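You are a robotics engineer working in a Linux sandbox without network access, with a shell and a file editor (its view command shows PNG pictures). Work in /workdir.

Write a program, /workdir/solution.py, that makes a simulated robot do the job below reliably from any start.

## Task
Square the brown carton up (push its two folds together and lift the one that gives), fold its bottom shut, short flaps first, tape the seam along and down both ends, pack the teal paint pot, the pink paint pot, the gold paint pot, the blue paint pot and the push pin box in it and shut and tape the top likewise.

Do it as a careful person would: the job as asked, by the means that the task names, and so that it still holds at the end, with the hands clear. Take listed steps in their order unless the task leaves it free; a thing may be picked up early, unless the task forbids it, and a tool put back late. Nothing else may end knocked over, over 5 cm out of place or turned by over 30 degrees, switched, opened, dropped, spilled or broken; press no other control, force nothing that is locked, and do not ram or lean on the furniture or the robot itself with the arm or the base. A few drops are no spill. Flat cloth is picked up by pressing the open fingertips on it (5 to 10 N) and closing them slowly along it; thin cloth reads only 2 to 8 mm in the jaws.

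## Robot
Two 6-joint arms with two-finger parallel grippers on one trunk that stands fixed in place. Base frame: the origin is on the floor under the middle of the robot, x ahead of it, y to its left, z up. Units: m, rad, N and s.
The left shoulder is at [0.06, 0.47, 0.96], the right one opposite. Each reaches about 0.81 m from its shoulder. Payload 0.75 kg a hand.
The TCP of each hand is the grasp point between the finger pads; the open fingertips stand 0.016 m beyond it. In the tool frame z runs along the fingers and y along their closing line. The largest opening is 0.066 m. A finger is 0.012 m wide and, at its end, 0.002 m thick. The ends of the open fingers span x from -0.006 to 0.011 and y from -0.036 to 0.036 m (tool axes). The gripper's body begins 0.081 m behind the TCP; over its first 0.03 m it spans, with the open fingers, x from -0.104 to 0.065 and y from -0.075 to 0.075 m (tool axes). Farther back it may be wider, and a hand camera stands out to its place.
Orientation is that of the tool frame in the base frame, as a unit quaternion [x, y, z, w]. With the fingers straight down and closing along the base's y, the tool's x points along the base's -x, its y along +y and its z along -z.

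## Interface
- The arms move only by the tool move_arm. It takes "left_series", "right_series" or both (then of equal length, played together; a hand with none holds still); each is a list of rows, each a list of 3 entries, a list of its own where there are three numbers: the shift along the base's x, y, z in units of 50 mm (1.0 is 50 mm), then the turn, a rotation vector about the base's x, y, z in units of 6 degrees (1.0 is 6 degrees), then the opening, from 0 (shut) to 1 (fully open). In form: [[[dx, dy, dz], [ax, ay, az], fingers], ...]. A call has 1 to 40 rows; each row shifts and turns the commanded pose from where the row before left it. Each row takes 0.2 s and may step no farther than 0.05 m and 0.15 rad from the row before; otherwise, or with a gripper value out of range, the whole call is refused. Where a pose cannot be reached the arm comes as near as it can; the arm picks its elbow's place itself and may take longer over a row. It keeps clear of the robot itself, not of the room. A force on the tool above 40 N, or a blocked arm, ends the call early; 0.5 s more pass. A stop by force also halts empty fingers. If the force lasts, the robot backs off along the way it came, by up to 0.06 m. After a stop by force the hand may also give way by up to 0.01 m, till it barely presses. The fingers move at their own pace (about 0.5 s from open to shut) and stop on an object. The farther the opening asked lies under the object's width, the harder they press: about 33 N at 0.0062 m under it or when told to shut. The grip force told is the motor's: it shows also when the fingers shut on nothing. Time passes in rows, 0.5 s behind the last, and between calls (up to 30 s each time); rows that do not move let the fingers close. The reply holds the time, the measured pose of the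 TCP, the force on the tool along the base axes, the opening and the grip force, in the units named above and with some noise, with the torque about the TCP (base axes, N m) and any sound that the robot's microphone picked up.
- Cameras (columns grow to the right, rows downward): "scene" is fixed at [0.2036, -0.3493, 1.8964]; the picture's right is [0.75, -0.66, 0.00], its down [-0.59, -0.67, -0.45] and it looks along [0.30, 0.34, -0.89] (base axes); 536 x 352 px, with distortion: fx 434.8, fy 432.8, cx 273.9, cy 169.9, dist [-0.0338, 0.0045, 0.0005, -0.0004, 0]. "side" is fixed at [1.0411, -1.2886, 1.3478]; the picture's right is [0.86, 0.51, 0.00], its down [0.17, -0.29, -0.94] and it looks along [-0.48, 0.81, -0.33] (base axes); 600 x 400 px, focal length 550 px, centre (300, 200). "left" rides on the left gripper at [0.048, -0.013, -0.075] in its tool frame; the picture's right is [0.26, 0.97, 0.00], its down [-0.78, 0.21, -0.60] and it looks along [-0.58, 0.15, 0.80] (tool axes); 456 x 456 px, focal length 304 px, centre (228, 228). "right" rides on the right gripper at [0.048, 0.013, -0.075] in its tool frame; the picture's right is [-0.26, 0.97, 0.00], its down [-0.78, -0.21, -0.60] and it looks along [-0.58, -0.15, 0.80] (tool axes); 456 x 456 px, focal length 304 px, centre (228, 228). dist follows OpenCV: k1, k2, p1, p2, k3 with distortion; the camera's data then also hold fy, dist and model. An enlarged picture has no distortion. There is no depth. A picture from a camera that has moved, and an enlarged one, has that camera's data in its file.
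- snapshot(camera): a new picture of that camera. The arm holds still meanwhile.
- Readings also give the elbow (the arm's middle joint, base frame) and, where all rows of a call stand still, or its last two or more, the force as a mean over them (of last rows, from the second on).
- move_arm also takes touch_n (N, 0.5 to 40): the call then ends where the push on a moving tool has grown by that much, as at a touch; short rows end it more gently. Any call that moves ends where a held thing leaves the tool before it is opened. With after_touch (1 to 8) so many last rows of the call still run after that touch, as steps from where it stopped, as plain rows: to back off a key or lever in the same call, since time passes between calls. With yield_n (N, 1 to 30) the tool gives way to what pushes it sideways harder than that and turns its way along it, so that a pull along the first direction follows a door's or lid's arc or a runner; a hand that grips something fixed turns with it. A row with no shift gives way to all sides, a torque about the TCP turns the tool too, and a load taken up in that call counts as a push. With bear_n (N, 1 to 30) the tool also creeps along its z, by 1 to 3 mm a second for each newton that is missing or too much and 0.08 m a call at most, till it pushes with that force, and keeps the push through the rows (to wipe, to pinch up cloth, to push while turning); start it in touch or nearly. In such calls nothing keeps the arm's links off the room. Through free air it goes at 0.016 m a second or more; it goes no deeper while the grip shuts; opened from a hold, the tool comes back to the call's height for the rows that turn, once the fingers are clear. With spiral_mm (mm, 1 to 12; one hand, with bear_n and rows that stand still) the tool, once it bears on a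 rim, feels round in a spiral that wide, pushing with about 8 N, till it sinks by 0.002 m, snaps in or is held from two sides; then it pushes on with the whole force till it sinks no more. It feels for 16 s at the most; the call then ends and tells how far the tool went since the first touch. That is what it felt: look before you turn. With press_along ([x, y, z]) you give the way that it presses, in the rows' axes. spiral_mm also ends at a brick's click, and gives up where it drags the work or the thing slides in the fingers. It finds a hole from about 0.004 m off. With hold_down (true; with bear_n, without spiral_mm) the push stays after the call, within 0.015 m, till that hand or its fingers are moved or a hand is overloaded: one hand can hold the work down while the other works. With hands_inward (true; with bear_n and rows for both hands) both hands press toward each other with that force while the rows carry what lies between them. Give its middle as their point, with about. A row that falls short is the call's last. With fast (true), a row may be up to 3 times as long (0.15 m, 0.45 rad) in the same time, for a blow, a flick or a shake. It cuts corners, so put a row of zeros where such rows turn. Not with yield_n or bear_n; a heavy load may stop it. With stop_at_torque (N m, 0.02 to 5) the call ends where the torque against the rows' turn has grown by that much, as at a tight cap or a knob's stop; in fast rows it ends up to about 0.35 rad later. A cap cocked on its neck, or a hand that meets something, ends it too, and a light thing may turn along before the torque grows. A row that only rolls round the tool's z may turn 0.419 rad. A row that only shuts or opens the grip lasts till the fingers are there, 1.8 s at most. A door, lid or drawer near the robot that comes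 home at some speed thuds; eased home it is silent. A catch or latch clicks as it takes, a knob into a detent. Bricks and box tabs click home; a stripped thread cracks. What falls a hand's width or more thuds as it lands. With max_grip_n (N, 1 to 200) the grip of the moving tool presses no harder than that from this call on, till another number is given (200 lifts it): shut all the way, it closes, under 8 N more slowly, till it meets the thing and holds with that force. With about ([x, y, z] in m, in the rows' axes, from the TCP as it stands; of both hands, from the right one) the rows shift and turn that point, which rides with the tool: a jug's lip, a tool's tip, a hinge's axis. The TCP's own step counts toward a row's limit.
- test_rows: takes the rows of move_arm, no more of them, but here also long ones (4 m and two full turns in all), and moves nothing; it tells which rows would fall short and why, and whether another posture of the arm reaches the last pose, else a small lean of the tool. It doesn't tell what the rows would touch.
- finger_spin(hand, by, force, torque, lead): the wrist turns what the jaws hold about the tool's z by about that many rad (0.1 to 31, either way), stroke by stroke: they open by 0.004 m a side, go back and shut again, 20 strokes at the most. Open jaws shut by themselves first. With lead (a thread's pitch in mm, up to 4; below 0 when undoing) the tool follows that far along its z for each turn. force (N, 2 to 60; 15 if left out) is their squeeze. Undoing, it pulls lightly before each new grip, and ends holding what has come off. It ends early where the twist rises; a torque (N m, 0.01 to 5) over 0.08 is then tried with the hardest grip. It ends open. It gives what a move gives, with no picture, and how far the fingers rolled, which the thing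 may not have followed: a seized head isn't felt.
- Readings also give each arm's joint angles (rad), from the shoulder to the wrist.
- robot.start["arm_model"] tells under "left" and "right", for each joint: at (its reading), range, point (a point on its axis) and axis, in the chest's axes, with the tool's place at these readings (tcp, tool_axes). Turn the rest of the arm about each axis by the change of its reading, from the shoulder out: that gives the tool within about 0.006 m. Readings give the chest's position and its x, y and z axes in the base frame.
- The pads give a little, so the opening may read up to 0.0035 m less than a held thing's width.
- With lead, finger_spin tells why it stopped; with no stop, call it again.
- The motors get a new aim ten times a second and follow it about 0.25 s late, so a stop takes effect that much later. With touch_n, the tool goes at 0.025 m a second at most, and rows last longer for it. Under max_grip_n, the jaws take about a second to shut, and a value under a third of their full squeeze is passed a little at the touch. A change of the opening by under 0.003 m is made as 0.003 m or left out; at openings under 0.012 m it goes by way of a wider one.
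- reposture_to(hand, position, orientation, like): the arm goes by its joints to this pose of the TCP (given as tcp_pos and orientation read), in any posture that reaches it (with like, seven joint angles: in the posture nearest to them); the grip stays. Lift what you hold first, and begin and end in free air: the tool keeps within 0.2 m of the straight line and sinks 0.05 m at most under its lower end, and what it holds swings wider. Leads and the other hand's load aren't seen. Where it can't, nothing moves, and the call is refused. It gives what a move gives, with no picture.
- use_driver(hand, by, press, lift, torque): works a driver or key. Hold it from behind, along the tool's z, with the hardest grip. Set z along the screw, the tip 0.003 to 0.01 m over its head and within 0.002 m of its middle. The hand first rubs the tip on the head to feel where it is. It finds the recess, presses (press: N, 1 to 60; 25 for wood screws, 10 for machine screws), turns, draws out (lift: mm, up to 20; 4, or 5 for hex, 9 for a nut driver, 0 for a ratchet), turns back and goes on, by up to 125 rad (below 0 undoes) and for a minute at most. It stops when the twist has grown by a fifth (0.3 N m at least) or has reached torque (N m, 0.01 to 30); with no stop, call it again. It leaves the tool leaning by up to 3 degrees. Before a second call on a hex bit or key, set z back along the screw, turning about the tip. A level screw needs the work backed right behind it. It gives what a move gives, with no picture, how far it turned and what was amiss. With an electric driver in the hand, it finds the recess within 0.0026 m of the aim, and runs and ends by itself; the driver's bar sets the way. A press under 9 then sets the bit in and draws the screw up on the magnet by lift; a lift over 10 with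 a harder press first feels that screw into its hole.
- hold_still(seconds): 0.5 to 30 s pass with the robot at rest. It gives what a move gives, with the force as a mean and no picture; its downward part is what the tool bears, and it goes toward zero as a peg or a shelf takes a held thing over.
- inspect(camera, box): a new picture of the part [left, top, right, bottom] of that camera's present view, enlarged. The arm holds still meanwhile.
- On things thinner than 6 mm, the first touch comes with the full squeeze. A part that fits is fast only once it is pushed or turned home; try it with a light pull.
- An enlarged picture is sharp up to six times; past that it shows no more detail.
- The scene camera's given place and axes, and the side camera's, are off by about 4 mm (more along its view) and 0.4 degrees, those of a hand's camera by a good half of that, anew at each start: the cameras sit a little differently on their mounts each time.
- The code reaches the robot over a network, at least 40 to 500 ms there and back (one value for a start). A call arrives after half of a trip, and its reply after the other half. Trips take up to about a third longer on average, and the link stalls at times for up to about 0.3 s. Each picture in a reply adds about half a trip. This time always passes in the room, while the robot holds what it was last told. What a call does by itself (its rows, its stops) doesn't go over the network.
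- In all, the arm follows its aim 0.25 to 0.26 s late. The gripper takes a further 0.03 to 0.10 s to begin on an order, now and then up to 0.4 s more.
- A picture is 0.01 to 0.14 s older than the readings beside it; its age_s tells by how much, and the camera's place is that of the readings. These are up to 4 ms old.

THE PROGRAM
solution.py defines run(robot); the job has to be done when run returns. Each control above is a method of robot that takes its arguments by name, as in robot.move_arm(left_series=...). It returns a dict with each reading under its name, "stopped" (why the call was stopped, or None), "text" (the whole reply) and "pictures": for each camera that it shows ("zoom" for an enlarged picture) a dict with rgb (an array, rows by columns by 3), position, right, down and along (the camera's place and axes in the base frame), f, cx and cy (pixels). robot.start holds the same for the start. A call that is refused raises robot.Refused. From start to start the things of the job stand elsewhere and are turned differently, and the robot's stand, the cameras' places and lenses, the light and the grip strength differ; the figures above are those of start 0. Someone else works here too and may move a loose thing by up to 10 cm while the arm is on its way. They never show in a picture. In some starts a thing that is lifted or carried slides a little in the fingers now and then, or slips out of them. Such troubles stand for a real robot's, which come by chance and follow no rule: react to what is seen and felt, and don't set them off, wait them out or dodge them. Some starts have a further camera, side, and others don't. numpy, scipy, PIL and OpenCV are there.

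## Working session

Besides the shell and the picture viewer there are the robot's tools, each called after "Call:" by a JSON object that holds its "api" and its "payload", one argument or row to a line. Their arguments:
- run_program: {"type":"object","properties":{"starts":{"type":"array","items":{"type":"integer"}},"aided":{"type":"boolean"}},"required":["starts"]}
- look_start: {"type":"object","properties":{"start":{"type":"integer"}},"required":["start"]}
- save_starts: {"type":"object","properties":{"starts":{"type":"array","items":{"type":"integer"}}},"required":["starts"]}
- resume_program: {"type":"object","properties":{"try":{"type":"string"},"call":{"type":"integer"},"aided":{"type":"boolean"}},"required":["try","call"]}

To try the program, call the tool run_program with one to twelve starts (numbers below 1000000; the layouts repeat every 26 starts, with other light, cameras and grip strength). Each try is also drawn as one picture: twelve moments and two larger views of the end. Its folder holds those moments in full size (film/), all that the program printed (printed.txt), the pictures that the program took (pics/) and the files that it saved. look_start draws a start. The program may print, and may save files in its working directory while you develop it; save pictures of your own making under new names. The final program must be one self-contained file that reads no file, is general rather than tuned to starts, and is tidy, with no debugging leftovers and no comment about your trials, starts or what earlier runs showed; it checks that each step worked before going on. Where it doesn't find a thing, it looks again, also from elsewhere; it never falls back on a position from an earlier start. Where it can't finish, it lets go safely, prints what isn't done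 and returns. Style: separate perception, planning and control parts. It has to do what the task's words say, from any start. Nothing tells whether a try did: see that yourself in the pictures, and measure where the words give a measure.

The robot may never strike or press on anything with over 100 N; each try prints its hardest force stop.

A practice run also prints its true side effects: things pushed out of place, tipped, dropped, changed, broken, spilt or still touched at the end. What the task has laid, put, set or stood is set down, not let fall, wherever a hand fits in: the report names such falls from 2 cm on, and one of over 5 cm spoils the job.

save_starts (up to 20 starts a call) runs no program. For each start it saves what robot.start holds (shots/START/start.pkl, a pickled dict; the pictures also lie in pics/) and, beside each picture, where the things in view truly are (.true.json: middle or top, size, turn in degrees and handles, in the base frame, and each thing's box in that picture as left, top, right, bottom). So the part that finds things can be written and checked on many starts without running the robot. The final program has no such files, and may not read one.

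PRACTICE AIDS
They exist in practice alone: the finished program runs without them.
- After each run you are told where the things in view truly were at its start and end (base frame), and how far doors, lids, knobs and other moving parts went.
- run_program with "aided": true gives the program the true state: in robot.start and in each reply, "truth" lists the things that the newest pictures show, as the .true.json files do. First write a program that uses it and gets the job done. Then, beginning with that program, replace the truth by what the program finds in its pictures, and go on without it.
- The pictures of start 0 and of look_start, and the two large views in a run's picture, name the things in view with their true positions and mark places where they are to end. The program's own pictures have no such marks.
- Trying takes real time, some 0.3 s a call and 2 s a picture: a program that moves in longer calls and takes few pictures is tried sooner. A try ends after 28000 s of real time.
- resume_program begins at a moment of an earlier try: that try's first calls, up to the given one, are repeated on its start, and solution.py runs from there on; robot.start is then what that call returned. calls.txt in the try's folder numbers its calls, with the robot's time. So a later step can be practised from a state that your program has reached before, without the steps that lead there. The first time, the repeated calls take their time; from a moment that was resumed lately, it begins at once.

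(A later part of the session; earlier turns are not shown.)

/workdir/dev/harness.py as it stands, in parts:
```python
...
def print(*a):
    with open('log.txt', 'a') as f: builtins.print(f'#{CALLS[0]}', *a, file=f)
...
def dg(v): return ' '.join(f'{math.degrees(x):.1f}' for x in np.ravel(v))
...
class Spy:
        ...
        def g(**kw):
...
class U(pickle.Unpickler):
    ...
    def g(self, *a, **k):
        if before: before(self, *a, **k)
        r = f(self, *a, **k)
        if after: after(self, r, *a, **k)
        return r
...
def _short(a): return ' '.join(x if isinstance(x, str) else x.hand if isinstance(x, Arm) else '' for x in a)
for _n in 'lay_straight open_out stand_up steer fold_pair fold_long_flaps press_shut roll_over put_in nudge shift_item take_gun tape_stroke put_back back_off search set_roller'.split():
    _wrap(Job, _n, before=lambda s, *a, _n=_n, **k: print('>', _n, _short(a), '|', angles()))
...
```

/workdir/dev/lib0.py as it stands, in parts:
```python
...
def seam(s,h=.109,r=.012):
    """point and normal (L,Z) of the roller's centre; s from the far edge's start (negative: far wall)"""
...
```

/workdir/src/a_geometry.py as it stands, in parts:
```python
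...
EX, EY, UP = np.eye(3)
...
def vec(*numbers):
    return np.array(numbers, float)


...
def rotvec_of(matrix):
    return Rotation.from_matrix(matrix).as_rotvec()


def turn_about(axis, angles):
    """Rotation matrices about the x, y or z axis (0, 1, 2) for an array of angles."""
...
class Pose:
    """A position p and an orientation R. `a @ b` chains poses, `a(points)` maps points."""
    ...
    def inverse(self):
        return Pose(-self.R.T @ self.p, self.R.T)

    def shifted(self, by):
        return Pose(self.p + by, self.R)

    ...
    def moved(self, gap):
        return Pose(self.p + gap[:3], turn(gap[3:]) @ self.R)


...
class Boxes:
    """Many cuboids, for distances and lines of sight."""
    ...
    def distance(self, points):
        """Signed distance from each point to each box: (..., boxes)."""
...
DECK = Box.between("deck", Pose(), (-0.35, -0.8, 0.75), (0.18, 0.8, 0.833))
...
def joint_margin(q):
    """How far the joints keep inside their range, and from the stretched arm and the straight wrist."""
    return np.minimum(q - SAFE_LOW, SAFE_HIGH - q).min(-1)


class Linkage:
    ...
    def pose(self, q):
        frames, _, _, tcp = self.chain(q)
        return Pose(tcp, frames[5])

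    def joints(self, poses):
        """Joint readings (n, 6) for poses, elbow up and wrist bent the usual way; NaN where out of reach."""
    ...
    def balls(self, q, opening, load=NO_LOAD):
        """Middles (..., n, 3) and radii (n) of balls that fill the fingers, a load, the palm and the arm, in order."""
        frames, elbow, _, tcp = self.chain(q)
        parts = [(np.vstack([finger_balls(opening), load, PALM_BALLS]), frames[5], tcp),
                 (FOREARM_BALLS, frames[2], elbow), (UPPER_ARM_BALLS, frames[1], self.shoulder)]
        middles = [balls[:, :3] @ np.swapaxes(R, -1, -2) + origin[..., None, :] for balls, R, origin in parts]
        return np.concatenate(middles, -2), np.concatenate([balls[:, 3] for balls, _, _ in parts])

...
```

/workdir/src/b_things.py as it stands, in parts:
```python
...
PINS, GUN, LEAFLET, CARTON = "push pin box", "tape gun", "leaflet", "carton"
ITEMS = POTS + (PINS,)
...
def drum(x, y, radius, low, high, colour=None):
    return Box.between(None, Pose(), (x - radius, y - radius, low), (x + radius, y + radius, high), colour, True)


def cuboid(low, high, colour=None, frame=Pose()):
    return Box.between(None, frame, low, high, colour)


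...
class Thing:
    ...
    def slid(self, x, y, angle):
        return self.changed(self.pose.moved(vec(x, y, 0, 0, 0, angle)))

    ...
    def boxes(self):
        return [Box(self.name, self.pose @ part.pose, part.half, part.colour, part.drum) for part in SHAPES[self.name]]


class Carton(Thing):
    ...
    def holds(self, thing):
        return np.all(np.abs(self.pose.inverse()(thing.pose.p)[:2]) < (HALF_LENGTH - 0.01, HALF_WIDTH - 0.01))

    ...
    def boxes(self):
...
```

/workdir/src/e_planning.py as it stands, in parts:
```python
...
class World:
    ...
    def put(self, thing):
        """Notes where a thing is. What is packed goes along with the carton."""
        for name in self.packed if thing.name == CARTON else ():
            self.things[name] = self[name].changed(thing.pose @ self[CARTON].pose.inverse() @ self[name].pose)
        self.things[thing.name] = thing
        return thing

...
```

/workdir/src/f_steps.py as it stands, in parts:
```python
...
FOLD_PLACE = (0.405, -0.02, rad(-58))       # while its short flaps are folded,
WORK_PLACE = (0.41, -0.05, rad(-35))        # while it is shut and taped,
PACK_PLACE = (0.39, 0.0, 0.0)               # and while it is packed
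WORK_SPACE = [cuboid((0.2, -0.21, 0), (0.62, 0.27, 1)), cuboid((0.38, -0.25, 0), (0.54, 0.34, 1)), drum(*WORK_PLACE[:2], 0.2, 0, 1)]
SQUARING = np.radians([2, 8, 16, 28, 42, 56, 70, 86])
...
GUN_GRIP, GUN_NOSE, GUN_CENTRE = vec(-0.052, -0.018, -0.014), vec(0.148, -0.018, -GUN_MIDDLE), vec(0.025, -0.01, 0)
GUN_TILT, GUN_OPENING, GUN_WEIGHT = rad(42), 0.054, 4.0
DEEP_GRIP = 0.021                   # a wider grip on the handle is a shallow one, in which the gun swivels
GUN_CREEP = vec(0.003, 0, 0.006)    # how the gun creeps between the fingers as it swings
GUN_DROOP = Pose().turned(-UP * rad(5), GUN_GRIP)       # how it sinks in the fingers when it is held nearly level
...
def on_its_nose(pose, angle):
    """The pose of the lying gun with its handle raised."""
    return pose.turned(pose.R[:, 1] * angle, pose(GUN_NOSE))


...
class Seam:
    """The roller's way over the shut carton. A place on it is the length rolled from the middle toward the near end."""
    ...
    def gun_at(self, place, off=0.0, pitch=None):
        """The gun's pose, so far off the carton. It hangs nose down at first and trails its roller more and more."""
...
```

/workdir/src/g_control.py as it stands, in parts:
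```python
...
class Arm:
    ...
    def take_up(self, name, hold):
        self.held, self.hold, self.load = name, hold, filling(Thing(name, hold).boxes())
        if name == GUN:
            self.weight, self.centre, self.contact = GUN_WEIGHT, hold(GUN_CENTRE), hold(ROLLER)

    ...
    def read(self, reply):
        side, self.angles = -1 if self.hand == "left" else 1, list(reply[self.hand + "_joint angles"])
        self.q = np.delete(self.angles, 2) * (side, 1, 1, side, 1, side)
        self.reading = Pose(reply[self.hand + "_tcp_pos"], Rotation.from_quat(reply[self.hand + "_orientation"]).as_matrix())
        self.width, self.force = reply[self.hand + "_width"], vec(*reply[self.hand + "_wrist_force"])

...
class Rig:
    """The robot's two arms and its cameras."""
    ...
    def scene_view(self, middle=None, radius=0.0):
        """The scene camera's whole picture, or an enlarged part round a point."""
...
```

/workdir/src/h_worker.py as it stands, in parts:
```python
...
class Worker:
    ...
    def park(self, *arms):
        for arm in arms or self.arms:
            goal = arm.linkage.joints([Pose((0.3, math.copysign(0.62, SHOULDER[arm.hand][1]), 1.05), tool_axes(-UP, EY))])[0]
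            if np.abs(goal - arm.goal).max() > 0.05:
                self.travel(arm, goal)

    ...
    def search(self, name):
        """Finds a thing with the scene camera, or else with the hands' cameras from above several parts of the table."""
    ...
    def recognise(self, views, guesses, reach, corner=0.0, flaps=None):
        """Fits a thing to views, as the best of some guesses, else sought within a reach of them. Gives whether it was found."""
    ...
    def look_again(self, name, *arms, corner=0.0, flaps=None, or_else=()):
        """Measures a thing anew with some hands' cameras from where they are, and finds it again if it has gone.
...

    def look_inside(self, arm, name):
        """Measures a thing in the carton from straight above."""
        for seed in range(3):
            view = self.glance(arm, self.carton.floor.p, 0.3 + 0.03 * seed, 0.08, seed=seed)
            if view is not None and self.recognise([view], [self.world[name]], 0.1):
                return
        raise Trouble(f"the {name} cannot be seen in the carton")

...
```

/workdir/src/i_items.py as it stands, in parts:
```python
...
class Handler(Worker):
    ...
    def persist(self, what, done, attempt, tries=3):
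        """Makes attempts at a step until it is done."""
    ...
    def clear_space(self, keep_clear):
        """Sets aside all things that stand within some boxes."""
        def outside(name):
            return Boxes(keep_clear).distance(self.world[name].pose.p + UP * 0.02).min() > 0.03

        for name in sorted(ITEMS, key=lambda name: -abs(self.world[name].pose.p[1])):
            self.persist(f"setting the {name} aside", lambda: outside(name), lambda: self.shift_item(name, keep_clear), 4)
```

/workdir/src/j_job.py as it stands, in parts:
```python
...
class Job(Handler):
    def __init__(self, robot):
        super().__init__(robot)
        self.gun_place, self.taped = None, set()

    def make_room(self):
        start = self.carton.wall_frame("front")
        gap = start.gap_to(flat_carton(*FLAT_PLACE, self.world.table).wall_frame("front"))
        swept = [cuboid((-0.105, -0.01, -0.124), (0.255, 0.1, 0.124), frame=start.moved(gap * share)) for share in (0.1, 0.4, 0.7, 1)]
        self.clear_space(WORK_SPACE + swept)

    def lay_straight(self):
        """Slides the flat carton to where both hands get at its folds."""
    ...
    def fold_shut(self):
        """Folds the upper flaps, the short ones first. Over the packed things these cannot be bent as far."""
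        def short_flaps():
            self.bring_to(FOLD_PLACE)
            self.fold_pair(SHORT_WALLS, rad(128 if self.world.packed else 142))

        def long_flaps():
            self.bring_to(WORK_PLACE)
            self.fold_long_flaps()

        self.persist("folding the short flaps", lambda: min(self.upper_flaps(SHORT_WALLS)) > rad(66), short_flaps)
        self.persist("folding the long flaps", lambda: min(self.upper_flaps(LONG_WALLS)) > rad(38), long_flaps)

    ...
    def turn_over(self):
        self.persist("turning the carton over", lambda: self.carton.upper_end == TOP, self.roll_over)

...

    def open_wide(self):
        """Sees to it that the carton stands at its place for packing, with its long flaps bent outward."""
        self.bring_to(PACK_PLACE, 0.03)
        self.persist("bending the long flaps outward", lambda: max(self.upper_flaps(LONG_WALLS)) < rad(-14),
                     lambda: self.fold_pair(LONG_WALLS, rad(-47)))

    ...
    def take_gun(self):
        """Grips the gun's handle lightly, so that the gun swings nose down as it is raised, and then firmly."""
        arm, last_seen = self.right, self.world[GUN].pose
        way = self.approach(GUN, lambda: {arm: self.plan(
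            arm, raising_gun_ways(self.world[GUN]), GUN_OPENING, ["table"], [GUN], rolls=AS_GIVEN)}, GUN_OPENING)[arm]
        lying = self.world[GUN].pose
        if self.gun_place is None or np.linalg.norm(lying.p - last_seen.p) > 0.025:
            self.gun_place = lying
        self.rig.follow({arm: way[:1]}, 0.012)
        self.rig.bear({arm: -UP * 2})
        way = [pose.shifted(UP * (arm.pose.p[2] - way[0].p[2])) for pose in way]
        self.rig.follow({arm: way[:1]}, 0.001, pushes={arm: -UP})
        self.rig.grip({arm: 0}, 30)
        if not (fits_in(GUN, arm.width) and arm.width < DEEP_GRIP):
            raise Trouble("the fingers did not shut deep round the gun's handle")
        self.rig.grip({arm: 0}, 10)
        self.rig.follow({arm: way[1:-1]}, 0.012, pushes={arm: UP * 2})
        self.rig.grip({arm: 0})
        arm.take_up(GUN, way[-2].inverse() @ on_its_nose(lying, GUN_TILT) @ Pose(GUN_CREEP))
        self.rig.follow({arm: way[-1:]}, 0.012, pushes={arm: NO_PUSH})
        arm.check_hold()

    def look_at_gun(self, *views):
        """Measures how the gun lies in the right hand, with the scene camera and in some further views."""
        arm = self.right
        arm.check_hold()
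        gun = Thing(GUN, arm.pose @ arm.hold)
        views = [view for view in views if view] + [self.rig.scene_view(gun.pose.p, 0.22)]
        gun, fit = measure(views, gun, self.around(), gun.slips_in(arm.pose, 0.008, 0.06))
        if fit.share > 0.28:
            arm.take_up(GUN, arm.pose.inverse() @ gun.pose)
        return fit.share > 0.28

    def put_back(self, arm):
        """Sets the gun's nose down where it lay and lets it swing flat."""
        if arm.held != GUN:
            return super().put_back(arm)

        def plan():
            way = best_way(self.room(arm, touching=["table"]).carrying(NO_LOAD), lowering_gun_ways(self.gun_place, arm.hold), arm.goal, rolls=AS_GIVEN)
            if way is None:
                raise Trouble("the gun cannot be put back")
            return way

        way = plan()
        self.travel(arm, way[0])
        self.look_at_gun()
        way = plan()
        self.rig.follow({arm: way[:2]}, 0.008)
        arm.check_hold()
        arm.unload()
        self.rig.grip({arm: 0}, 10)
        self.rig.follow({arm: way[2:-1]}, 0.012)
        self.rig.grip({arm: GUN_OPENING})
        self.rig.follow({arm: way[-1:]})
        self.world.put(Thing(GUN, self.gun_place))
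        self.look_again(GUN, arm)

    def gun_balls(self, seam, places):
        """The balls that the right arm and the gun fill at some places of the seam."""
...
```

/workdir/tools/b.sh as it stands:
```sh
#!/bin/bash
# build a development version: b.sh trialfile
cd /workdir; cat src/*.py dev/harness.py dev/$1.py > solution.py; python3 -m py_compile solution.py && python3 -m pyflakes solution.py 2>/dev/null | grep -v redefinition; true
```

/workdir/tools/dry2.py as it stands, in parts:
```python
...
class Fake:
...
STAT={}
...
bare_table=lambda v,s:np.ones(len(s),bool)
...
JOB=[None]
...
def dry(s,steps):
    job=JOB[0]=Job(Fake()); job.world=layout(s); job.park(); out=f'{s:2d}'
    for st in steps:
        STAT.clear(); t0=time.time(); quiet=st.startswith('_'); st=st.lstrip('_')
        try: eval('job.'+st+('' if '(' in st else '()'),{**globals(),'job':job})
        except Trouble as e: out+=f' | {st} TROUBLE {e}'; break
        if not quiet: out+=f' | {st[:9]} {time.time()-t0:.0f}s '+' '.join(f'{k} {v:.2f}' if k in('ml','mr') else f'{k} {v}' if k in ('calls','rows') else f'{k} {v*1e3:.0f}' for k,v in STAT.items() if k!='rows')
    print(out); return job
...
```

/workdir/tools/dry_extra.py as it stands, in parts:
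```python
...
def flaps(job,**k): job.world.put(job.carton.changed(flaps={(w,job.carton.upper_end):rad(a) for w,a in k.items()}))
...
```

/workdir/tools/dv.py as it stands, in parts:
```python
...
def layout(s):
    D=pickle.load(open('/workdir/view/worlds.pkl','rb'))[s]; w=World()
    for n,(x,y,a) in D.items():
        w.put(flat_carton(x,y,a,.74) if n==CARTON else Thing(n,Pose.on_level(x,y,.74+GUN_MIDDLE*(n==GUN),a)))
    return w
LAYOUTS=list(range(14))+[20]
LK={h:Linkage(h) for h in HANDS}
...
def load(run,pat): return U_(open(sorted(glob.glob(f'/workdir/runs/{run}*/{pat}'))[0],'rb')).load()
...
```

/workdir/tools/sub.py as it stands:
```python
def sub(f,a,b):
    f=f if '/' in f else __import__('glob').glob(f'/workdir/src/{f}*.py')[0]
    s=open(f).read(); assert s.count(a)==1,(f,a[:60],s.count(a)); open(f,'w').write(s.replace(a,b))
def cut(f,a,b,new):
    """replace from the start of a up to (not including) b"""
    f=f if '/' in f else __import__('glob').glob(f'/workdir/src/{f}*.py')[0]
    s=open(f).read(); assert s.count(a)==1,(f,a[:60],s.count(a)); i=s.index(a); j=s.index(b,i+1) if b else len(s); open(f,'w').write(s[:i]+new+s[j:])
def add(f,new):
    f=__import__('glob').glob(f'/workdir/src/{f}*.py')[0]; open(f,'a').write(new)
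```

```bash
cd /workdir; sed -i 's/\.022/.0195/g' tools/dry2.py; cat >> tools/dry_extra.py <<'E'
tape_shown=lambda v,p,a:np.ones(len(p),bool)
_ffl=Job.fold_pair
E
(OMP_NUM_THREADS=1 timeout 560 python3 tools/dry2.py 0,1,2,3,4,5,6 square_up fold_shut tape turn_over pack fold_shut tape > /tmp/d1.txt 2>&1 &  OMP_NUM_THREADS=1 timeout 560 python3 tools/dry2.py 7,8,9,10,11,12,13,20 square_up fold_shut tape turn_over pack fold_shut tape > /tmp/d2.txt 2>&1; wait); cat /tmp/d1.txt /tmp/d2.txt | cut -c1-600
```

```text
 0 | square_up 2s calls 56 ml 0.27 mr 0.30 arms 6 | fold_shut 7s calls 65 ml 0.31 mr 0.09 | tape 2s calls 69 mr 0.01 ml 0.28 | turn_over 2s calls 20 ml 0.22 mr 0.20 | pack 16s calls 108 ml 0.21 mr 0.01 l:teal 3 r:gold 3 | fold_shut 6s calls 73 ml 0.21 mr 0.21 arms -1 l:deck 10 | tape 2s calls 69 mr 0.01 ml 0.14 r:deck -3 r:teal 9 r:blue -2
 1 | square_up 2s calls 49 ml 0.10 mr 0.27 l:push 11 arms 6 | fold_shut 7s calls 65 ml 0.31 mr 0.09 | tape 1s calls 69 mr 0.00 ml 0.28 | turn_over 2s calls 20 ml 0.22 mr 0.23 | pack 17s calls 108 ml 0.05 mr 0.19 l:teal 3 r:teal 11 r:gold 3 | fold_shut 7s calls 73 ml 0.21 mr 0.21 arms -1 l:deck 10 | tape 1s calls 69 mr 0.00 ml 0.14 r:deck 7 r:teal 9 r:blue -2
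 2 | square_up 2s calls 49 ml 0.33 mr 0.30 arms 6 | fold_shut 7s calls 65 ml 0.31 mr 0.09 | tape 1s calls 69 mr 0.01 ml 0.28 | turn_over 2s calls 20 ml 0.22 mr 0.23 | pack 21s calls 122 ml 0.06 mr 0.02 l:teal 3 r:teal 11 r:gold 3 | fold_shut 7s calls 73 ml 0.21 mr 0.21 arms -1 l:deck 10 | tape 1s calls 69 mr 0.01 ml 0.14 r:deck 11 r:teal 9 r:blue -2
 3 | square_up 2s calls 49 ml 0.18 l:pink 9 mr 0.30 arms 6 | fold_shut 7s calls 65 ml 0.31 mr 0.09 | tape 1s calls 69 mr 0.02 ml 0.28 | turn_over 2s calls 20 ml 0.22 mr 0.24 | pack 17s calls 108 ml 0.10 mr 0.24 l:teal 3 r:teal 11 r:gold 3 | fold_shut 7s calls 73 ml 0.21 mr 0.21 arms -1 l:deck 10 | tape 1s calls 69 mr 0.02 ml 0.14 r:deck 11 r:teal 9 r:blue -2
 4 | square_up 2s calls 56 ml 0.07 mr 0.29 arms 6 | fold_shut 7s calls 65 ml 0.31 mr 0.09 | tape 2s calls 69 mr 0.01 ml 0.28 | turn_over 2s calls 20 ml 0.22 mr 0.23 | pack 19s calls 115 ml 0.11 mr 0.06 l:teal 3 r:teal 11 r:gold 3 | fold_shut 6s calls 73 ml 0.21 mr 0.21 arms -1 l:deck 10 | tape 2s calls 69 mr 0.01 ml 0.14 r:deck -3 r:teal 9 r:blue -2
 5 | square_up 2s calls 56 ml 0.23 mr 0.30 arms 6 | fold_shut 7s calls 65 ml 0.31 mr 0.09 | tape 2s calls 69 mr 0.01 ml 0.28 | turn_over 2s calls 20 ml 0.22 mr 0.23 | pack 16s calls 108 ml 0.21 mr 0.09 l:teal 3 r:gold 3 | fold_shut 7s calls 73 ml 0.21 mr 0.21 arms -1 l:deck 10 | tape 2s calls 69 mr 0.01 ml 0.14 r:deck -8 r:teal 9 r:blue -2
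 6 | square_up 2s calls 56 ml 0.18 mr 0.30 arms 6 | fold_shut 7s calls 65 ml 0.31 mr 0.09 | tape 1s calls 69 mr 0.02 ml 0.28 | turn_over 2s calls 20 ml 0.22 mr 0.20 | pack 17s calls 108 ml 0.17 mr 0.03 l:teal 3 r:gold 3 | fold_shut 6s calls 73 ml 0.21 mr 0.21 arms -1 l:deck 10 | tape 1s calls 69 mr 0.02 ml 0.14 r:deck 7 r:teal 9 r:blue -2
trouble with opening the carton out: the two hands have no ways to go together
trouble with turning the carton over: the hands cannot turn the carton over
trouble with turning the carton over: the hands cannot turn the carton over
trouble with turning the carton over: the hands cannot turn the carton over
 7 | square_up 2s calls 63 ml 0.26 mr 0.28 r:gold 9 arms 6 | fold_shut 7s calls 65 ml 0.31 mr 0.09 | tape 1s calls 69 mr 0.07 ml 0.28 | turn_over TROUBLE turning the carton over did not work
 8 | square_up 2s calls 56 ml 0.25 mr 0.30 arms 6 | fold_shut 7s calls 65 ml 0.31 mr 0.09 | tape 1s calls 69 mr 0.03 ml 0.28 | turn_over 2s calls 20 ml 0.22 mr 0.20 | pack 16s calls 108 ml 0.21 mr 0.06 l:teal 3 r:teal 11 r:gold 3 | fold_shut 7s calls 73 ml 0.21 mr 0.21 arms -1 l:deck 10 | tape 1s calls 69 mr 0.03 ml 0.14 r:deck 11 r:teal 9 r:blue -2
 9 | square_up 2s calls 63 ml 0.23 mr 0.30 arms 6 | fold_shut 7s calls 65 ml 0.31 mr 0.09 | tape 1s calls 69 mr 0.01 ml 0.28 | turn_over 2s calls 20 ml 0.22 mr 0.23 | pack 23s calls 122 ml 0.12 mr 0.24 l:teal 3 r:teal 11 r:gold 3 | fold_shut 7s calls 73 ml 0.21 mr 0.21 arms -1 l:deck 10 | tape 2s calls 69 mr 0.01 ml 0.14 r:deck 0 r:teal 9 r:blue -2
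10 | square_up 2s calls 63 ml 0.06 mr 0.30 arms 6 | fold_shut 7s calls 65 ml 0.31 mr 0.09 | tape 2s calls 69 mr 0.00 ml 0.28 | turn_over 2s calls 20 ml 0.22 mr 0.23 | pack 23s calls 122 ml 0.13 mr 0.24 l:teal 3 r:teal 11 r:gold 3 | fold_shut 7s calls 73 ml 0.21 mr 0.21 arms -1 l:deck 10 | tape 2s calls 69 mr 0.00 ml 0.14 r:deck -3 r:teal 9 r:blue -2
11 | square_up 2s calls 63 ml 0.07 mr 0.04 arms 6 | fold_shut 7s calls 65 ml 0.31 mr 0.09 | tape 2s calls 69 mr 0.02 ml 0.28 | turn_over 2s calls 20 ml 0.22 mr 0.21 r:gold 10 | pack 16s calls 108 ml 0.12 mr 0.23 l:teal 3 r:pink 11 r:gold 3 | fold_shut 6s calls 73 ml 0.21 mr 0.21 arms -1 l:deck 10 | tape 1s calls 69 mr 0.02 ml 0.14 r:deck -3 r:teal 9 r:blue -2
12 | square_up 2s calls 56 ml 0.25 mr 0.30 arms 6 | fold_shut 7s calls 65 ml 0.31 mr 0.09 | tape 1s calls 69 mr 0.01 ml 0.28 | turn_over 2s calls 20 ml 0.22 mr 0.20 | pack 17s calls 108 ml 0.21 mr 0.01 l:teal 3 r:teal 11 r:gold 3 | fold_shut 7s calls 73 ml 0.21 mr 0.21 arms -1 l:deck 10 | tape 1s calls 69 mr 0.01 ml 0.14 r:deck 11 r:teal 9 r:blue -2
13 | square_up 2s calls 63 ml 0.01 mr 0.30 arms 6 | fold_shut 7s calls 65 ml 0.31 mr 0.09 | tape 2s calls 69 mr 0.11 ml 0.28 | turn_over 2s calls 20 ml 0.22 mr 0.20 | pack 17s calls 108 ml 0.21 mr 0.24 l:teal 3 r:gold 3 | fold_shut 7s calls 73 ml 0.21 mr 0.21 arms -1 l:deck 10 | tape 1s calls 69 mr 0.11 ml 0.14 r:deck 4 r:teal 9 r:blue -2
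20 | square_up 2s calls 63 ml 0.08 mr 0.30 arms 6 | fold_shut 7s calls 65 ml 0.31 mr 0.09 | tape 2s calls 69 mr 0.03 ml 0.28 | turn_over 2s calls 20 ml 0.22 mr 0.20 | pack 16s calls 108 ml 0.14 mr 0.24 l:teal 3 r:gold 3 | fold_shut 6s calls 73 ml 0.21 mr 0.21 arms -1 l:deck 10 | tape 2s calls 69 mr 0.03 ml 0.14 r:deck -3 r:teal 9 r:blue -2
```

```bash
cd /workdir; cat > /tmp/a.py <<'E'
import sys; sys.argv=['x']; __name__='m'
exec(open('/workdir/tools/dry2.py').read())
H=[]
for s in LAYOUTS:
    job=JOB[0]=Job(Fake()); job.world=layout(s); job.park(); job.make_room()
    if s==7: print({n:job.world[n].pose.p.round(3) for n in ITEMS})
    job.take_gun(); h=job.right.hold; H.append(h); g=job.world[GUN].pose
    print(s,g.p[:2],dg(g.yaw),dg(rotvec_of(h.inverse().R@np.diag([1.,-1,-1]))))
pickle.dump([(h.p,h.R) for h in H],open('/tmp/holds.pkl','wb'))
L=LK['right']
for dx,dy,da in itertools.product((0,.01,.02),(0,-.015),(0,-5,5)):
    out=[]
    for mk in (standing_carton,upright_carton):
        c=mk(WORK_PLACE[0]+dx,WORK_PLACE[1]+dy,WORK_PLACE[2]+rad(da),.74); seam=Seam(c); M=[];D=[]
        for h in H:
            P=[seam.gun_at(Seam.START,.045).shifted(UP*.02)@h.inverse()]+[seam.gun_at(p)@h.inverse() for p in np.linspace(Seam.START,Seam.FLAT,15)]+[seam.gun_at(p)@(h@GUN_DROOP).inverse() for p in np.linspace(Seam.FLAT,Seam.END,6)]
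            q=L.joints(P); M.append(joint_margin(q).min()); m,r=L.balls(q,.0195); D.append((Boxes([DECK]).distance(m)[...,0]-r).min())
        out.append(f'margin {min(M):.2f} deck {min(D)*1e3:.0f}..{max(D)*1e3:.0f}')
    print(dx,dy,da,*out,sep=' | ')
E
OMP_NUM_THREADS=1 python3 /tmp/a.py
```

```text
{'teal paint pot': array([0.653, 0.152, 0.74 ]), 'pink paint pot': array([0.58, 0.38, 0.74]), 'gold paint pot': array([ 0.421, -0.302,  0.74 ]), 'blue paint pot': array([ 0.449, -0.403,  0.74 ]), 'push pin box': array([0.33 , 0.355, 0.74 ])}Traceback (most recent call last):
  File "/tmp/a.py", line 19, in <module>
    print(dx,dy,da,*out,sep=' | ')
    ~~~~~^^^^^^^^^^^^^^^^^^^^^^^^^
TypeError: print() got an unexpected keyword argument 'sep'
```

```bash
cd /workdir; sed -i 's/print(dx,dy,da,\*out,sep=. | .)/builtins.print(dx,dy,da,*out,sep=" | ")/; s/    print(s,g.p/    builtins.print(s,g.p/' /tmp/a.py; OMP_NUM_THREADS=1 python3 /tmp/a.py
```

```text
0 [ 0.432 -0.408] 11 4 -42 1
1 [ 0.569 -0.416] 2 -0 -42 -5
2 [ 0.563 -0.416] 3 -2 -42 -5
3 [ 0.516 -0.433] -3 -4 -42 -1
4 [ 0.512 -0.472] 2 4 -42 1
5 [ 0.551 -0.427] 3 5 -42 6
6 [ 0.499 -0.398] 0 -2 -42 -1
{'teal paint pot': array([0.653, 0.152, 0.74 ]), 'pink paint pot': array([0.58, 0.38, 0.74]), 'gold paint pot': array([ 0.421, -0.302,  0.74 ]), 'blue paint pot': array([ 0.449, -0.403,  0.74 ]), 'push pin box': array([0.33 , 0.355, 0.74 ])}
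7 [ 0.441 -0.525] 0 -0 -42 -0
8 [ 0.381 -0.377] 8 -4 -42 -1
9 [ 0.469 -0.447] 2 0 -42 5
10 [ 0.463 -0.47 ] 1 4 -42 1
11 [ 0.478 -0.435] 7 4 -42 1
12 [ 0.438 -0.404] 7 -2 -42 -5
13 [ 0.379 -0.488] 7 -0 -42 0
20 [ 0.442 -0.421] 10 4 -42 1
0 | 0 | 0 | margin 0.23 deck 66..85 | margin 0.10 deck -8..11
0 | 0 | -5 | margin 0.04 deck 66..85 | margin -0.10 deck -8..11
0 | 0 | 5 | margin 0.28 deck 66..85 | margin 0.22 deck -8..11
0 | -0.015 | 0 | margin 0.29 deck 66..85 | margin 0.15 deck -8..11
0 | -0.015 | -5 | margin 0.14 deck 66..85 | margin 0.00 deck -8..11
0 | -0.015 | 5 | margin 0.28 deck 66..85 | margin 0.22 deck -8..11
0.01 | 0 | 0 | margin 0.24 deck 66..85 | margin 0.10 deck -8..11
0.01 | 0 | -5 | margin 0.04 deck 66..85 | margin -0.09 deck -8..11
0.01 | 0 | 5 | margin 0.30 deck 66..85 | margin 0.23 deck -8..11
0.01 | -0.015 | 0 | margin 0.30 deck 66..85 | margin 0.16 deck -8..11
0.01 | -0.015 | -5 | margin 0.14 deck 66..85 | margin 0.01 deck -8..11
0.01 | -0.015 | 5 | margin 0.30 deck 66..85 | margin 0.22 deck -8..11
0.02 | 0 | 0 | margin 0.24 deck 66..85 | margin 0.11 deck -8..11
0.02 | 0 | -5 | margin 0.05 deck 66..85 | margin -0.09 deck -8..11
0.02 | 0 | 5 | margin 0.30 deck 66..85 | margin 0.23 deck -8..11
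0.02 | -0.015 | 0 | margin 0.30 deck 66..85 | margin 0.16 deck -8..11
0.02 | -0.015 | -5 | margin 0.15 deck 66..85 | margin 0.01 deck -8..11
0.02 | -0.015 | 5 | margin 0.32 deck 66..85 | margin 0.22 deck -8..11
```

```bash
cd /workdir; PYTHONPATH=tools python3 - <<'E'
from sub import *
sub('j','''        arm.take_up(GUN, way[-2].inverse() @ on_its_nose(lying, GUN_TILT) @ Pose(GUN_CREEP))
''','''        arm.take_up(GUN, GUN_HOLD)
''')
sub('f','GUN_CREEP = vec(0.003, 0, 0.006)    # how the gun creeps between the fingers as it swings','''GUN_HOLD = Pose(GUN_GRIP - (0.003, 0, 0.005), turn_about(1, -GUN_TILT) @ np.diag([1, -1, -1])).inverse()''')
E
cat > /tmp/a.py <<'E'
import sys; sys.argv=['x']; __name__='m'
exec(open('/workdir/tools/dry2.py').read())
for da in (-5,0,5,10):
  for dx,dy in ((0,0),(0.012,0),(-0.012,0),(0,.012),(0,-.012)):
    pl=(WORK_PLACE[0]+dx,WORK_PLACE[1]+dy,WORK_PLACE[2]+rad(da)); out=f'{da} {dx} {dy}'
    for top in (0,1):
        job=JOB[0]=Job(Fake()); job.world=layout(4); job.park()
        for n in ITEMS: del job.world.things[n]
        job.world.put((upright_carton if top else standing_carton)(*pl,.74)); job.flaps(left=72,right=72,front=-8*top,back=-8*top)
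        for st in ('fold_long_flaps','both')+(() if top else ('roll_over',)):
            STAT.clear()
            try: getattr(job,st)(); out+=f' | {st[:4]} '+' '.join(f'{k} {v:.2f}' if k in('ml','mr') else f'{k} {v*1e3:.0f}' for k,v in STAT.items() if k not in('rows','calls'))
            except Trouble as e: out+=f' | {st[:4]} TROUBLE {str(e)[:22]}'; break
    builtins.print(out)
E
OMP_NUM_THREADS=1 python3 /tmp/a.py
```

```text
-5 0 0 | fold ml 0.24 mr 0.00 | both TROUBLE the right arm cannot f | fold ml 0.14 mr 0.21 | both mr -0.00 ml 0.33 r:deck 4
-5 0.012 0 | fold ml 0.32 mr 0.01 | both mr -0.01 ml 0.26 | roll ml 0.18 mr 0.22 | fold ml 0.11 mr 0.28 | both mr 0.00 ml 0.29 r:deck 4
-5 -0.012 0 | fold ml 0.26 mr 0.02 | both TROUBLE the right arm cannot f | fold ml 0.18 mr 0.25 l:deck 7 | both mr -0.01 ml 0.23 r:deck 4
-5 0 0.012 | fold ml 0.24 mr 0.02 | both TROUBLE the gun cannot be led  | fold ml 0.11 mr 0.28 | both TROUBLE the gun cannot be led 
-5 0 -0.012 | fold ml 0.23 mr 0.01 | both mr 0.01 ml 0.30 | roll ml 0.20 mr 0.20 | fold ml 0.18 mr 0.25 | both mr 0.01 ml 0.30 r:deck 4
0 0 0 | fold ml 0.31 mr 0.09 | both mr 0.01 ml 0.41 | roll ml 0.22 mr 0.23 | fold ml 0.27 mr 0.21 l:deck 10 | both mr 0.01 ml 0.14 r:deck 4
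0 0.012 0 | fold ml 0.29 mr 0.10 | both mr 0.01 ml 0.32 | roll ml 0.23 mr 0.24 | fold ml 0.23 mr 0.29 | both mr 0.01 ml 0.10 r:deck 4
0 -0.012 0 | fold ml 0.33 mr 0.07 | both mr 0.01 ml 0.44 | roll ml 0.24 mr 0.22 | fold TROUBLE the two hands have no 
0 0 0.012 | fold ml 0.31 mr 0.07 | both mr 0.01 ml 0.40 | roll ml 0.24 mr 0.24 | fold ml 0.31 mr 0.29 l:deck 10 | both mr 0.01 ml 0.27 r:deck 4
0 0 -0.012 | fold ml 0.31 mr 0.10 | both mr 0.01 ml 0.34 | roll ml 0.24 mr 0.22 | fold ml 0.24 mr 0.26 l:deck 10 | both mr 0.01 ml 0.09 r:deck 4
5 0 0 | fold ml 0.28 mr 0.17 | both mr 0.01 ml 0.23 | roll ml 0.24 mr 0.24 | fold ml 0.24 mr 0.29 l:deck 5 | both mr 0.01 ml 0.17 r:deck 4
5 0.012 0 | fold ml 0.38 mr 0.07 | both mr 0.01 ml 0.46 | roll ml 0.24 mr 0.24 | fold ml 0.22 mr 0.19 | both mr 0.01 ml 0.19 r:deck 4
5 -0.012 0 | fold ml 0.38 mr 0.16 | both mr 0.01 ml 0.33 | roll ml 0.24 mr 0.24 | fold TROUBLE the two hands have no 
5 0 0.012 | fold ml 0.37 mr 0.04 | both mr 0.01 ml 0.33 | roll ml 0.24 mr 0.24 | fold ml 0.24 mr 0.28 l:deck 5 | both mr 0.01 ml 0.29 r:deck 4
5 0 -0.012 | fold ml 0.40 mr 0.19 | both mr 0.01 ml 0.46 | roll ml 0.24 mr 0.24 | fold ml 0.17 mr 0.28 l:deck 4 | both mr 0.01 ml 0.41 r:deck 4
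10 0 0 | fold ml 0.10 mr 0.14 | both mr 0.01 ml 0.10 | roll ml 0.23 mr 0.24 | fold TROUBLE the two hands have no 
10 0.012 0 | fold ml 0.34 mr 0.16 | both mr 0.01 ml 0.34 | roll ml 0.24 mr 0.24 | fold ml 0.24 mr 0.17 l:deck 9 | both mr 0.01 ml 0.25 r:deck 4
10 -0.012 0 | fold ml 0.19 mr 0.24 | both mr 0.01 ml 0.19 | roll ml 0.24 mr 0.24 | fold TROUBLE the two hands have no 
10 0 0.012 | fold ml 0.19 mr 0.13 | both mr 0.01 ml 0.19 | roll ml 0.24 mr 0.24 | fold TROUBLE the two hands have no 
10 0 -0.012 | fold ml 0.33 mr 0.15 | both mr 0.01 ml 0.34 | roll ml 0.24 mr 0.24 | fold TROUBLE the two hands have no 
```

```bash
cd /workdir; sed -i 's/^WORK_PLACE = (0.41, -0.05, rad(-35))        #/WORK_PLACE = (0.422, -0.052, rad(-32))      #/' src/f_steps.py; sed -i 's/for da in (-5,0,5,10)/for da in (-4,0,4)/; s/((0,0),(0.012,0),(-0.012,0),(0,.012),(0,-.012))/((0,0),(0.015,0),(-0.015,0),(0,.015),(0,-.015))/' /tmp/a.py; OMP_NUM_THREADS=1 python3 /tmp/a.py; python3 - <<'E'
import pickle
D=pickle.load(open('/workdir/view/worlds.pkl','rb'))
for s,d in D.items(): print(s,[round(float(x),3) for x in d['leaflet']],end='; ')
E
```

```text
-4 0 0 | fold ml 0.25 mr 0.09 | both mr 0.01 ml 0.27 | roll ml 0.25 mr 0.24 | fold ml 0.30 mr 0.28 | both mr 0.01 ml 0.34 r:deck 4
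-4 0.015 0 | fold ml 0.24 mr 0.21 | both mr 0.01 ml 0.33 | roll ml 0.20 mr 0.24 | fold ml 0.26 mr 0.30 | both mr 0.01 ml 0.21 r:deck 4
-4 -0.015 0 | fold ml 0.30 mr 0.07 | both mr 0.01 ml 0.39 | roll ml 0.26 mr 0.23 | fold ml 0.26 mr 0.26 l:deck 8 | both mr 0.01 ml 0.14 r:deck 4
-4 0 0.015 | fold ml 0.27 mr 0.18 | both mr 0.01 ml 0.35 | roll ml 0.24 mr 0.24 | fold ml 0.25 mr 0.29 | both mr 0.01 ml 0.16 r:deck 4
-4 0 -0.015 | fold ml 0.27 mr 0.11 | both mr 0.01 ml 0.37 | roll ml 0.22 mr 0.23 | fold ml 0.28 mr 0.27 | both mr 0.01 ml 0.30 r:deck 4
0 0 0 | fold ml 0.34 mr 0.16 | both mr 0.01 ml 0.40 | roll ml 0.23 mr 0.24 | fold ml 0.26 mr 0.28 l:deck 12 | both mr 0.01 ml 0.14 r:deck 4
0 0.015 0 | fold ml 0.27 mr 0.06 | both mr 0.01 ml 0.28 | roll ml 0.23 mr 0.24 | fold ml 0.31 mr 0.30 | both mr 0.01 ml 0.34 r:deck 4
0 -0.015 0 | fold ml 0.22 mr 0.14 | both mr 0.01 ml 0.22 | roll ml 0.24 mr 0.24 | fold ml 0.21 mr 0.26 l:deck 4 | both mr 0.01 ml 0.17 r:deck 4
0 0 0.015 | fold ml 0.34 mr 0.02 | both mr 0.01 ml 0.44 | roll ml 0.24 mr 0.24 | fold ml 0.30 mr 0.26 l:deck 12 | both mr 0.01 ml 0.18 r:deck 4
0 0 -0.015 | fold ml 0.29 mr 0.18 | both mr 0.01 ml 0.29 | roll ml 0.25 mr 0.24 | fold ml 0.22 mr 0.28 | both mr 0.01 ml 0.32 r:deck 4
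4 0 0 | fold ml 0.26 mr 0.11 | both mr 0.01 ml 0.26 | roll ml 0.24 mr 0.24 | fold ml 0.27 mr 0.23 l:deck 12 | both mr 0.01 ml 0.42 r:deck 4
4 0.015 0 | fold ml 0.16 mr 0.14 | both mr 0.01 ml 0.16 | roll ml 0.24 mr 0.24 | fold ml 0.26 mr 0.25 | both mr 0.01 ml 0.33 r:deck 4
4 -0.015 0 | fold ml 0.36 mr 0.21 | both mr 0.01 ml 0.26 | roll ml 0.24 mr 0.24 | fold TROUBLE the two hands have no 
4 0 0.015 | fold ml 0.34 mr 0.10 | both mr 0.01 ml 0.25 | roll ml 0.24 mr 0.24 | fold ml 0.25 mr 0.21 | both mr 0.01 ml 0.20 r:deck 4
4 0 -0.015 | fold ml 0.15 mr 0.24 | both mr 0.01 ml 0.10 | roll ml 0.24 mr 0.24 | fold ml 0.22 mr 0.24 | both mr 0.01 ml 0.33 r:deck 4
0 [0.69, 0.082, 0.025]; 1 [0.714, 0.033, -0.041]; 2 [0.732, -0.096, -0.008]; 3 [0.684, 0.006, 0.007]; 4 [0.683, -0.024, 0.031]; 5 [0.675, 0.075, 0.052]; 6 [0.707, 0.049, -0.001]; 7 [0.643, -0.179, 0.004]; 8 [0.624, 0.102, -0.042]; 9 [0.661, -0.019, -0.056]; 10 [0.681, -0.07, 0.104]; 11 [0.716, -0.011, 0.099]; 12 [0.669, 0.047, 0.111]; 13 [0.639, -0.167, 0.03]; 20 [0.701, -0.051, 0.001]; 
```

```bash
cd /workdir; cat > /tmp/a.py <<'E'
import sys; sys.argv=['x']; __name__='m'
exec(open('/workdir/tools/dry2.py').read())
xs=np.arange(.25,.76,.02); ys=np.arange(.5,-.51,-.02); G=np.array([[(x,y) for y in ys] for x in xs]); D=np.full(G.shape[:2],9.); W=np.full(G.shape[:2],'.',dtype='U1'); TAG=['']
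p0=Rig.play
def play(self,tracks,pushes=None,**o):
    p0(self,tracks,pushes,**o)
    if not TAG[0] or sys._getframe(1).f_code.co_name=='travel': return
    for arm,t in tracks.items():
        m,r=arm.linkage.balls(np.array(t),arm.width,arm.load); r=np.broadcast_to(r,m.shape[:2]).ravel(); m=m.reshape(-1,3); k=m[:,2]-r<.79
        if k.any():
            m,r=m[k],r[k]; h=np.maximum(np.linalg.norm(G[:,:,None]-m[:,:2],axis=-1)-.026,0); d=(np.hypot(h,np.maximum(m[:,2]-.78,0))-r).min(-1)
            W[(d<.008)&(W=='.')]=TAG[0]
Rig.play=play
job=JOB[0]=Job(Fake()); job.world=layout(4); job.park()
for n in ITEMS: job.world.put(job.world[n].slid(2,0,0))
job.lay_straight()
for tag,st in (('o','open_out'),('s','stand_up'),('q','square_up'),('f','fold_shut'),('','take_gun'),('t','tape_stroke'),('',None),('r','turn_over'),('w','open_wide')):
    TAG[0]=tag
    getattr(job,st)() if st else job.put_back(job.right)
B=Boxes(WORK_SPACE)
for i,x in enumerate(xs): builtins.print(f'{x:.2f}',''.join((w.upper() if w!='.' else '.') if B.distance(vec(x,y,.76)).min()>.03 else w.replace('.','-') for w,y in zip(W[i],ys)))
builtins.print('     '+''.join(str(int(round(abs(y)*10))) if abs(round(y*100))%10==0 else ' ' for y in ys))
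E
OMP_NUM_THREADS=1 python3 /tmp/a.py
```

```text
0.25 ..........---------------------------..RR..........
0.27 ..........--------------------------rRRRRR.........
0.29 ..........-------------------------rrrRRRRR........
0.31 ..........-------------------------rrrRRRRR........
0.33 ..........------rrrr-----------rrrrrorrRRRR........
0.35 ........-----rrrrrrr-----------rrooooorRRR.........
0.37 .......-----rrrrrrrr-----------roooooooORR.........
0.39 .......---oooooorrr------------ooooooooOOR.........
0.41 .......--oooooooorrr-----------oooooooooO..........
0.43 .......-ooooooooorrr-----------rooooooooO..........
0.45 .......oooooooooorrr-----------oooooooooR..........
0.47 .......oooooooooor--------------oooooooR...........
0.49 .......oooooooooor-----------------ooo-............
0.51 .......-ooooooooo----------------------............
0.53 .......---ooooo------------------------............
0.55 .......--------------------------------............
0.57 ..........---------------------------..............
0.59 ..........---------------------------..............
0.61 ..........---------------------------..............
0.63 ...........--------------------------..............
0.65 ...........................---.....................
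0.67 ...................................................
0.69 ...................................................
0.71 ...................................................
0.73 ...................................................
0.75 ...................................................
     5    4    3    2    1    0    1    2    3    4    5
```

```bash
cd /workdir; PYTHONPATH=tools python3 - <<'E'
from sub import *
sub('f','''WORK_SPACE = [cuboid((0.2, -0.21, 0), (0.62, 0.27, 1)), cuboid((0.38, -0.25, 0), (0.54, 0.34, 1)), drum(*WORK_PLACE[:2], 0.2, 0, 1)]''',
'''WORK_SPACE = [cuboid((0.2, -0.21, 0), (0.62, 0.27, 1)), cuboid((0.38, -0.275, 0), (0.52, 0.34, 1)),
              cuboid((0.2, -0.31, 0), (0.39, 0, 1)), drum(*WORK_PLACE[:2], 0.2, 0, 1)]''')
sub('h','''    def look_inside(self''','''    def look_round(self):
        """Notes which of the small things on the table have been moved."""
        view = self.rig.scene_view()
        for name in {GUN, *ITEMS} - self.world.packed:
            if not self.recognise([view], [self.world[name]], 0.14) and bare_table(view, self.world[name].pose.p[None])[0]:
                self.search(name)

    def look_inside(self''')
sub('i','''        """Sets aside all things that stand within some boxes."""
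        def outside(name):
            return Boxes(keep_clear).distance(self.world[name].pose.p + UP * 0.02).min() > 0.03

''','''        """Sets aside all things that stand on the table within some boxes."""
        def outside(name):
            return name in self.world.packed or Boxes(keep_clear).distance(self.world[name].pose.p + UP * 0.02).min() > 0.03

        self.park()
        self.look_round()
''')
sub('j','''        self.gun_place, self.taped = None, set()''','''        self.gun_place, self.gun_left, self.taped = None, None, set()''')
sub('j','''        arm, last_seen = self.right, self.world[GUN].pose
''','''        arm = self.right
''')
sub('j','np.linalg.norm(lying.p - last_seen.p) > 0.025:','np.linalg.norm(lying.p - self.gun_left) > 0.025:')
sub('j','''        self.look_again(GUN, arm)

''','''        self.gun_left = self.look_again(GUN, arm).pose.p

''')
sub('j','''            self.gun_place = lying
''','''            self.gun_place, self.gun_left = lying, lying.p
''')
sub('j','''        self.persist("folding the short flaps"''','''        self.clear_space(WORK_SPACE)
        self.persist("folding the short flaps"''')
sub('j','''        self.persist("turning the carton over"''','''        self.clear_space(WORK_SPACE)
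        self.persist("turning the carton over"''')
sub('h','for name in {GUN, *ITEMS} - self.world.packed:','for name in [name for name in ITEMS + (GUN,) if name not in self.world.packed]:')
E
(OMP_NUM_THREADS=1 timeout 560 python3 tools/dry2.py 0,1,2,3,4,5,6 square_up fold_shut tape turn_over pack fold_shut tape > /tmp/d1.txt 2>&1 &  OMP_NUM_THREADS=1 timeout 560 python3 tools/dry2.py 7,8,9,10,11,12,13,20 square_up fold_shut tape turn_over pack fold_shut tape > /tmp/d2.txt 2>&1; wait); cat /tmp/d1.txt /tmp/d2.txt | sed -E 's/ [0-9]+s calls [0-9]+//g; s/ m[lr] 0\.[1-9][0-9]//g; s/ r:teal 9 r:blue -2//; s/ (arms 6|l:teal 3|r:gold 3|r:teal 11|r:deck 4)//g' | cut -c1-400
```

```text
 0 | square_up | fold_shut | tape mr 0.01 | turn_over | pack mr 0.01 | fold_shut arms -1 l:deck 12 | tape mr 0.01
 1 | square_up l:push 11 | fold_shut | tape mr 0.00 | turn_over | pack ml 0.05 | fold_shut arms -1 l:deck 12 | tape mr 0.00
 2 | square_up | fold_shut | tape mr 0.01 | turn_over | pack ml 0.06 mr 0.04 r:pink 11 | fold_shut arms -1 l:deck 12 | tape mr 0.01
 3 | square_up l:pink 9 | fold_shut | tape mr 0.02 | turn_over | pack | fold_shut arms -1 l:deck 12 | tape mr 0.02
 4 | square_up ml 0.07 | fold_shut | tape mr 0.01 | turn_over | pack mr 0.06 | fold_shut arms -1 l:deck 12 | tape mr 0.01
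 5 | square_up | fold_shut | tape mr 0.01 | turn_over | pack mr 0.09 | fold_shut arms -1 l:deck 12 | tape mr 0.01
 6 | square_up | fold_shut | tape mr 0.02 | turn_over | pack mr 0.03 | fold_shut arms -1 l:deck 12 | tape mr 0.02
 7 | square_up | fold_shut | tape mr 0.07 | turn_over | pack | fold_shut arms -1 l:deck 12 | tape mr 0.07
 8 | square_up | fold_shut | tape mr 0.03 | turn_over | pack mr 0.06 | fold_shut arms -1 l:deck 12 | tape mr 0.03
 9 | square_up | fold_shut | tape mr 0.01 | turn_over | pack | fold_shut arms -1 l:deck 12 | tape mr 0.01
10 | square_up ml 0.06 | fold_shut | tape mr 0.00 | turn_over | pack | fold_shut arms -1 l:deck 12 | tape mr 0.00
11 | square_up ml 0.07 mr 0.04 r:blue 9 | fold_shut | tape mr 0.02 | turn_over | pack | fold_shut arms -1 l:deck 12 | tape mr 0.02
12 | square_up | fold_shut | tape mr 0.01 | turn_over | pack mr 0.01 | fold_shut arms -1 l:deck 12 | tape mr 0.01
13 | square_up ml 0.01 | fold_shut | tape | turn_over | pack | fold_shut arms -1 l:deck 12 | tape
20 | square_up ml 0.08 | fold_shut | tape mr 0.03 r:blue 10 | turn_over | pack ml 0.03 | fold_shut arms -1 l:deck 12 | tape mr 0.03
```

```bash
cd /workdir; tools/b.sh all
```

```text
(no output)
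```

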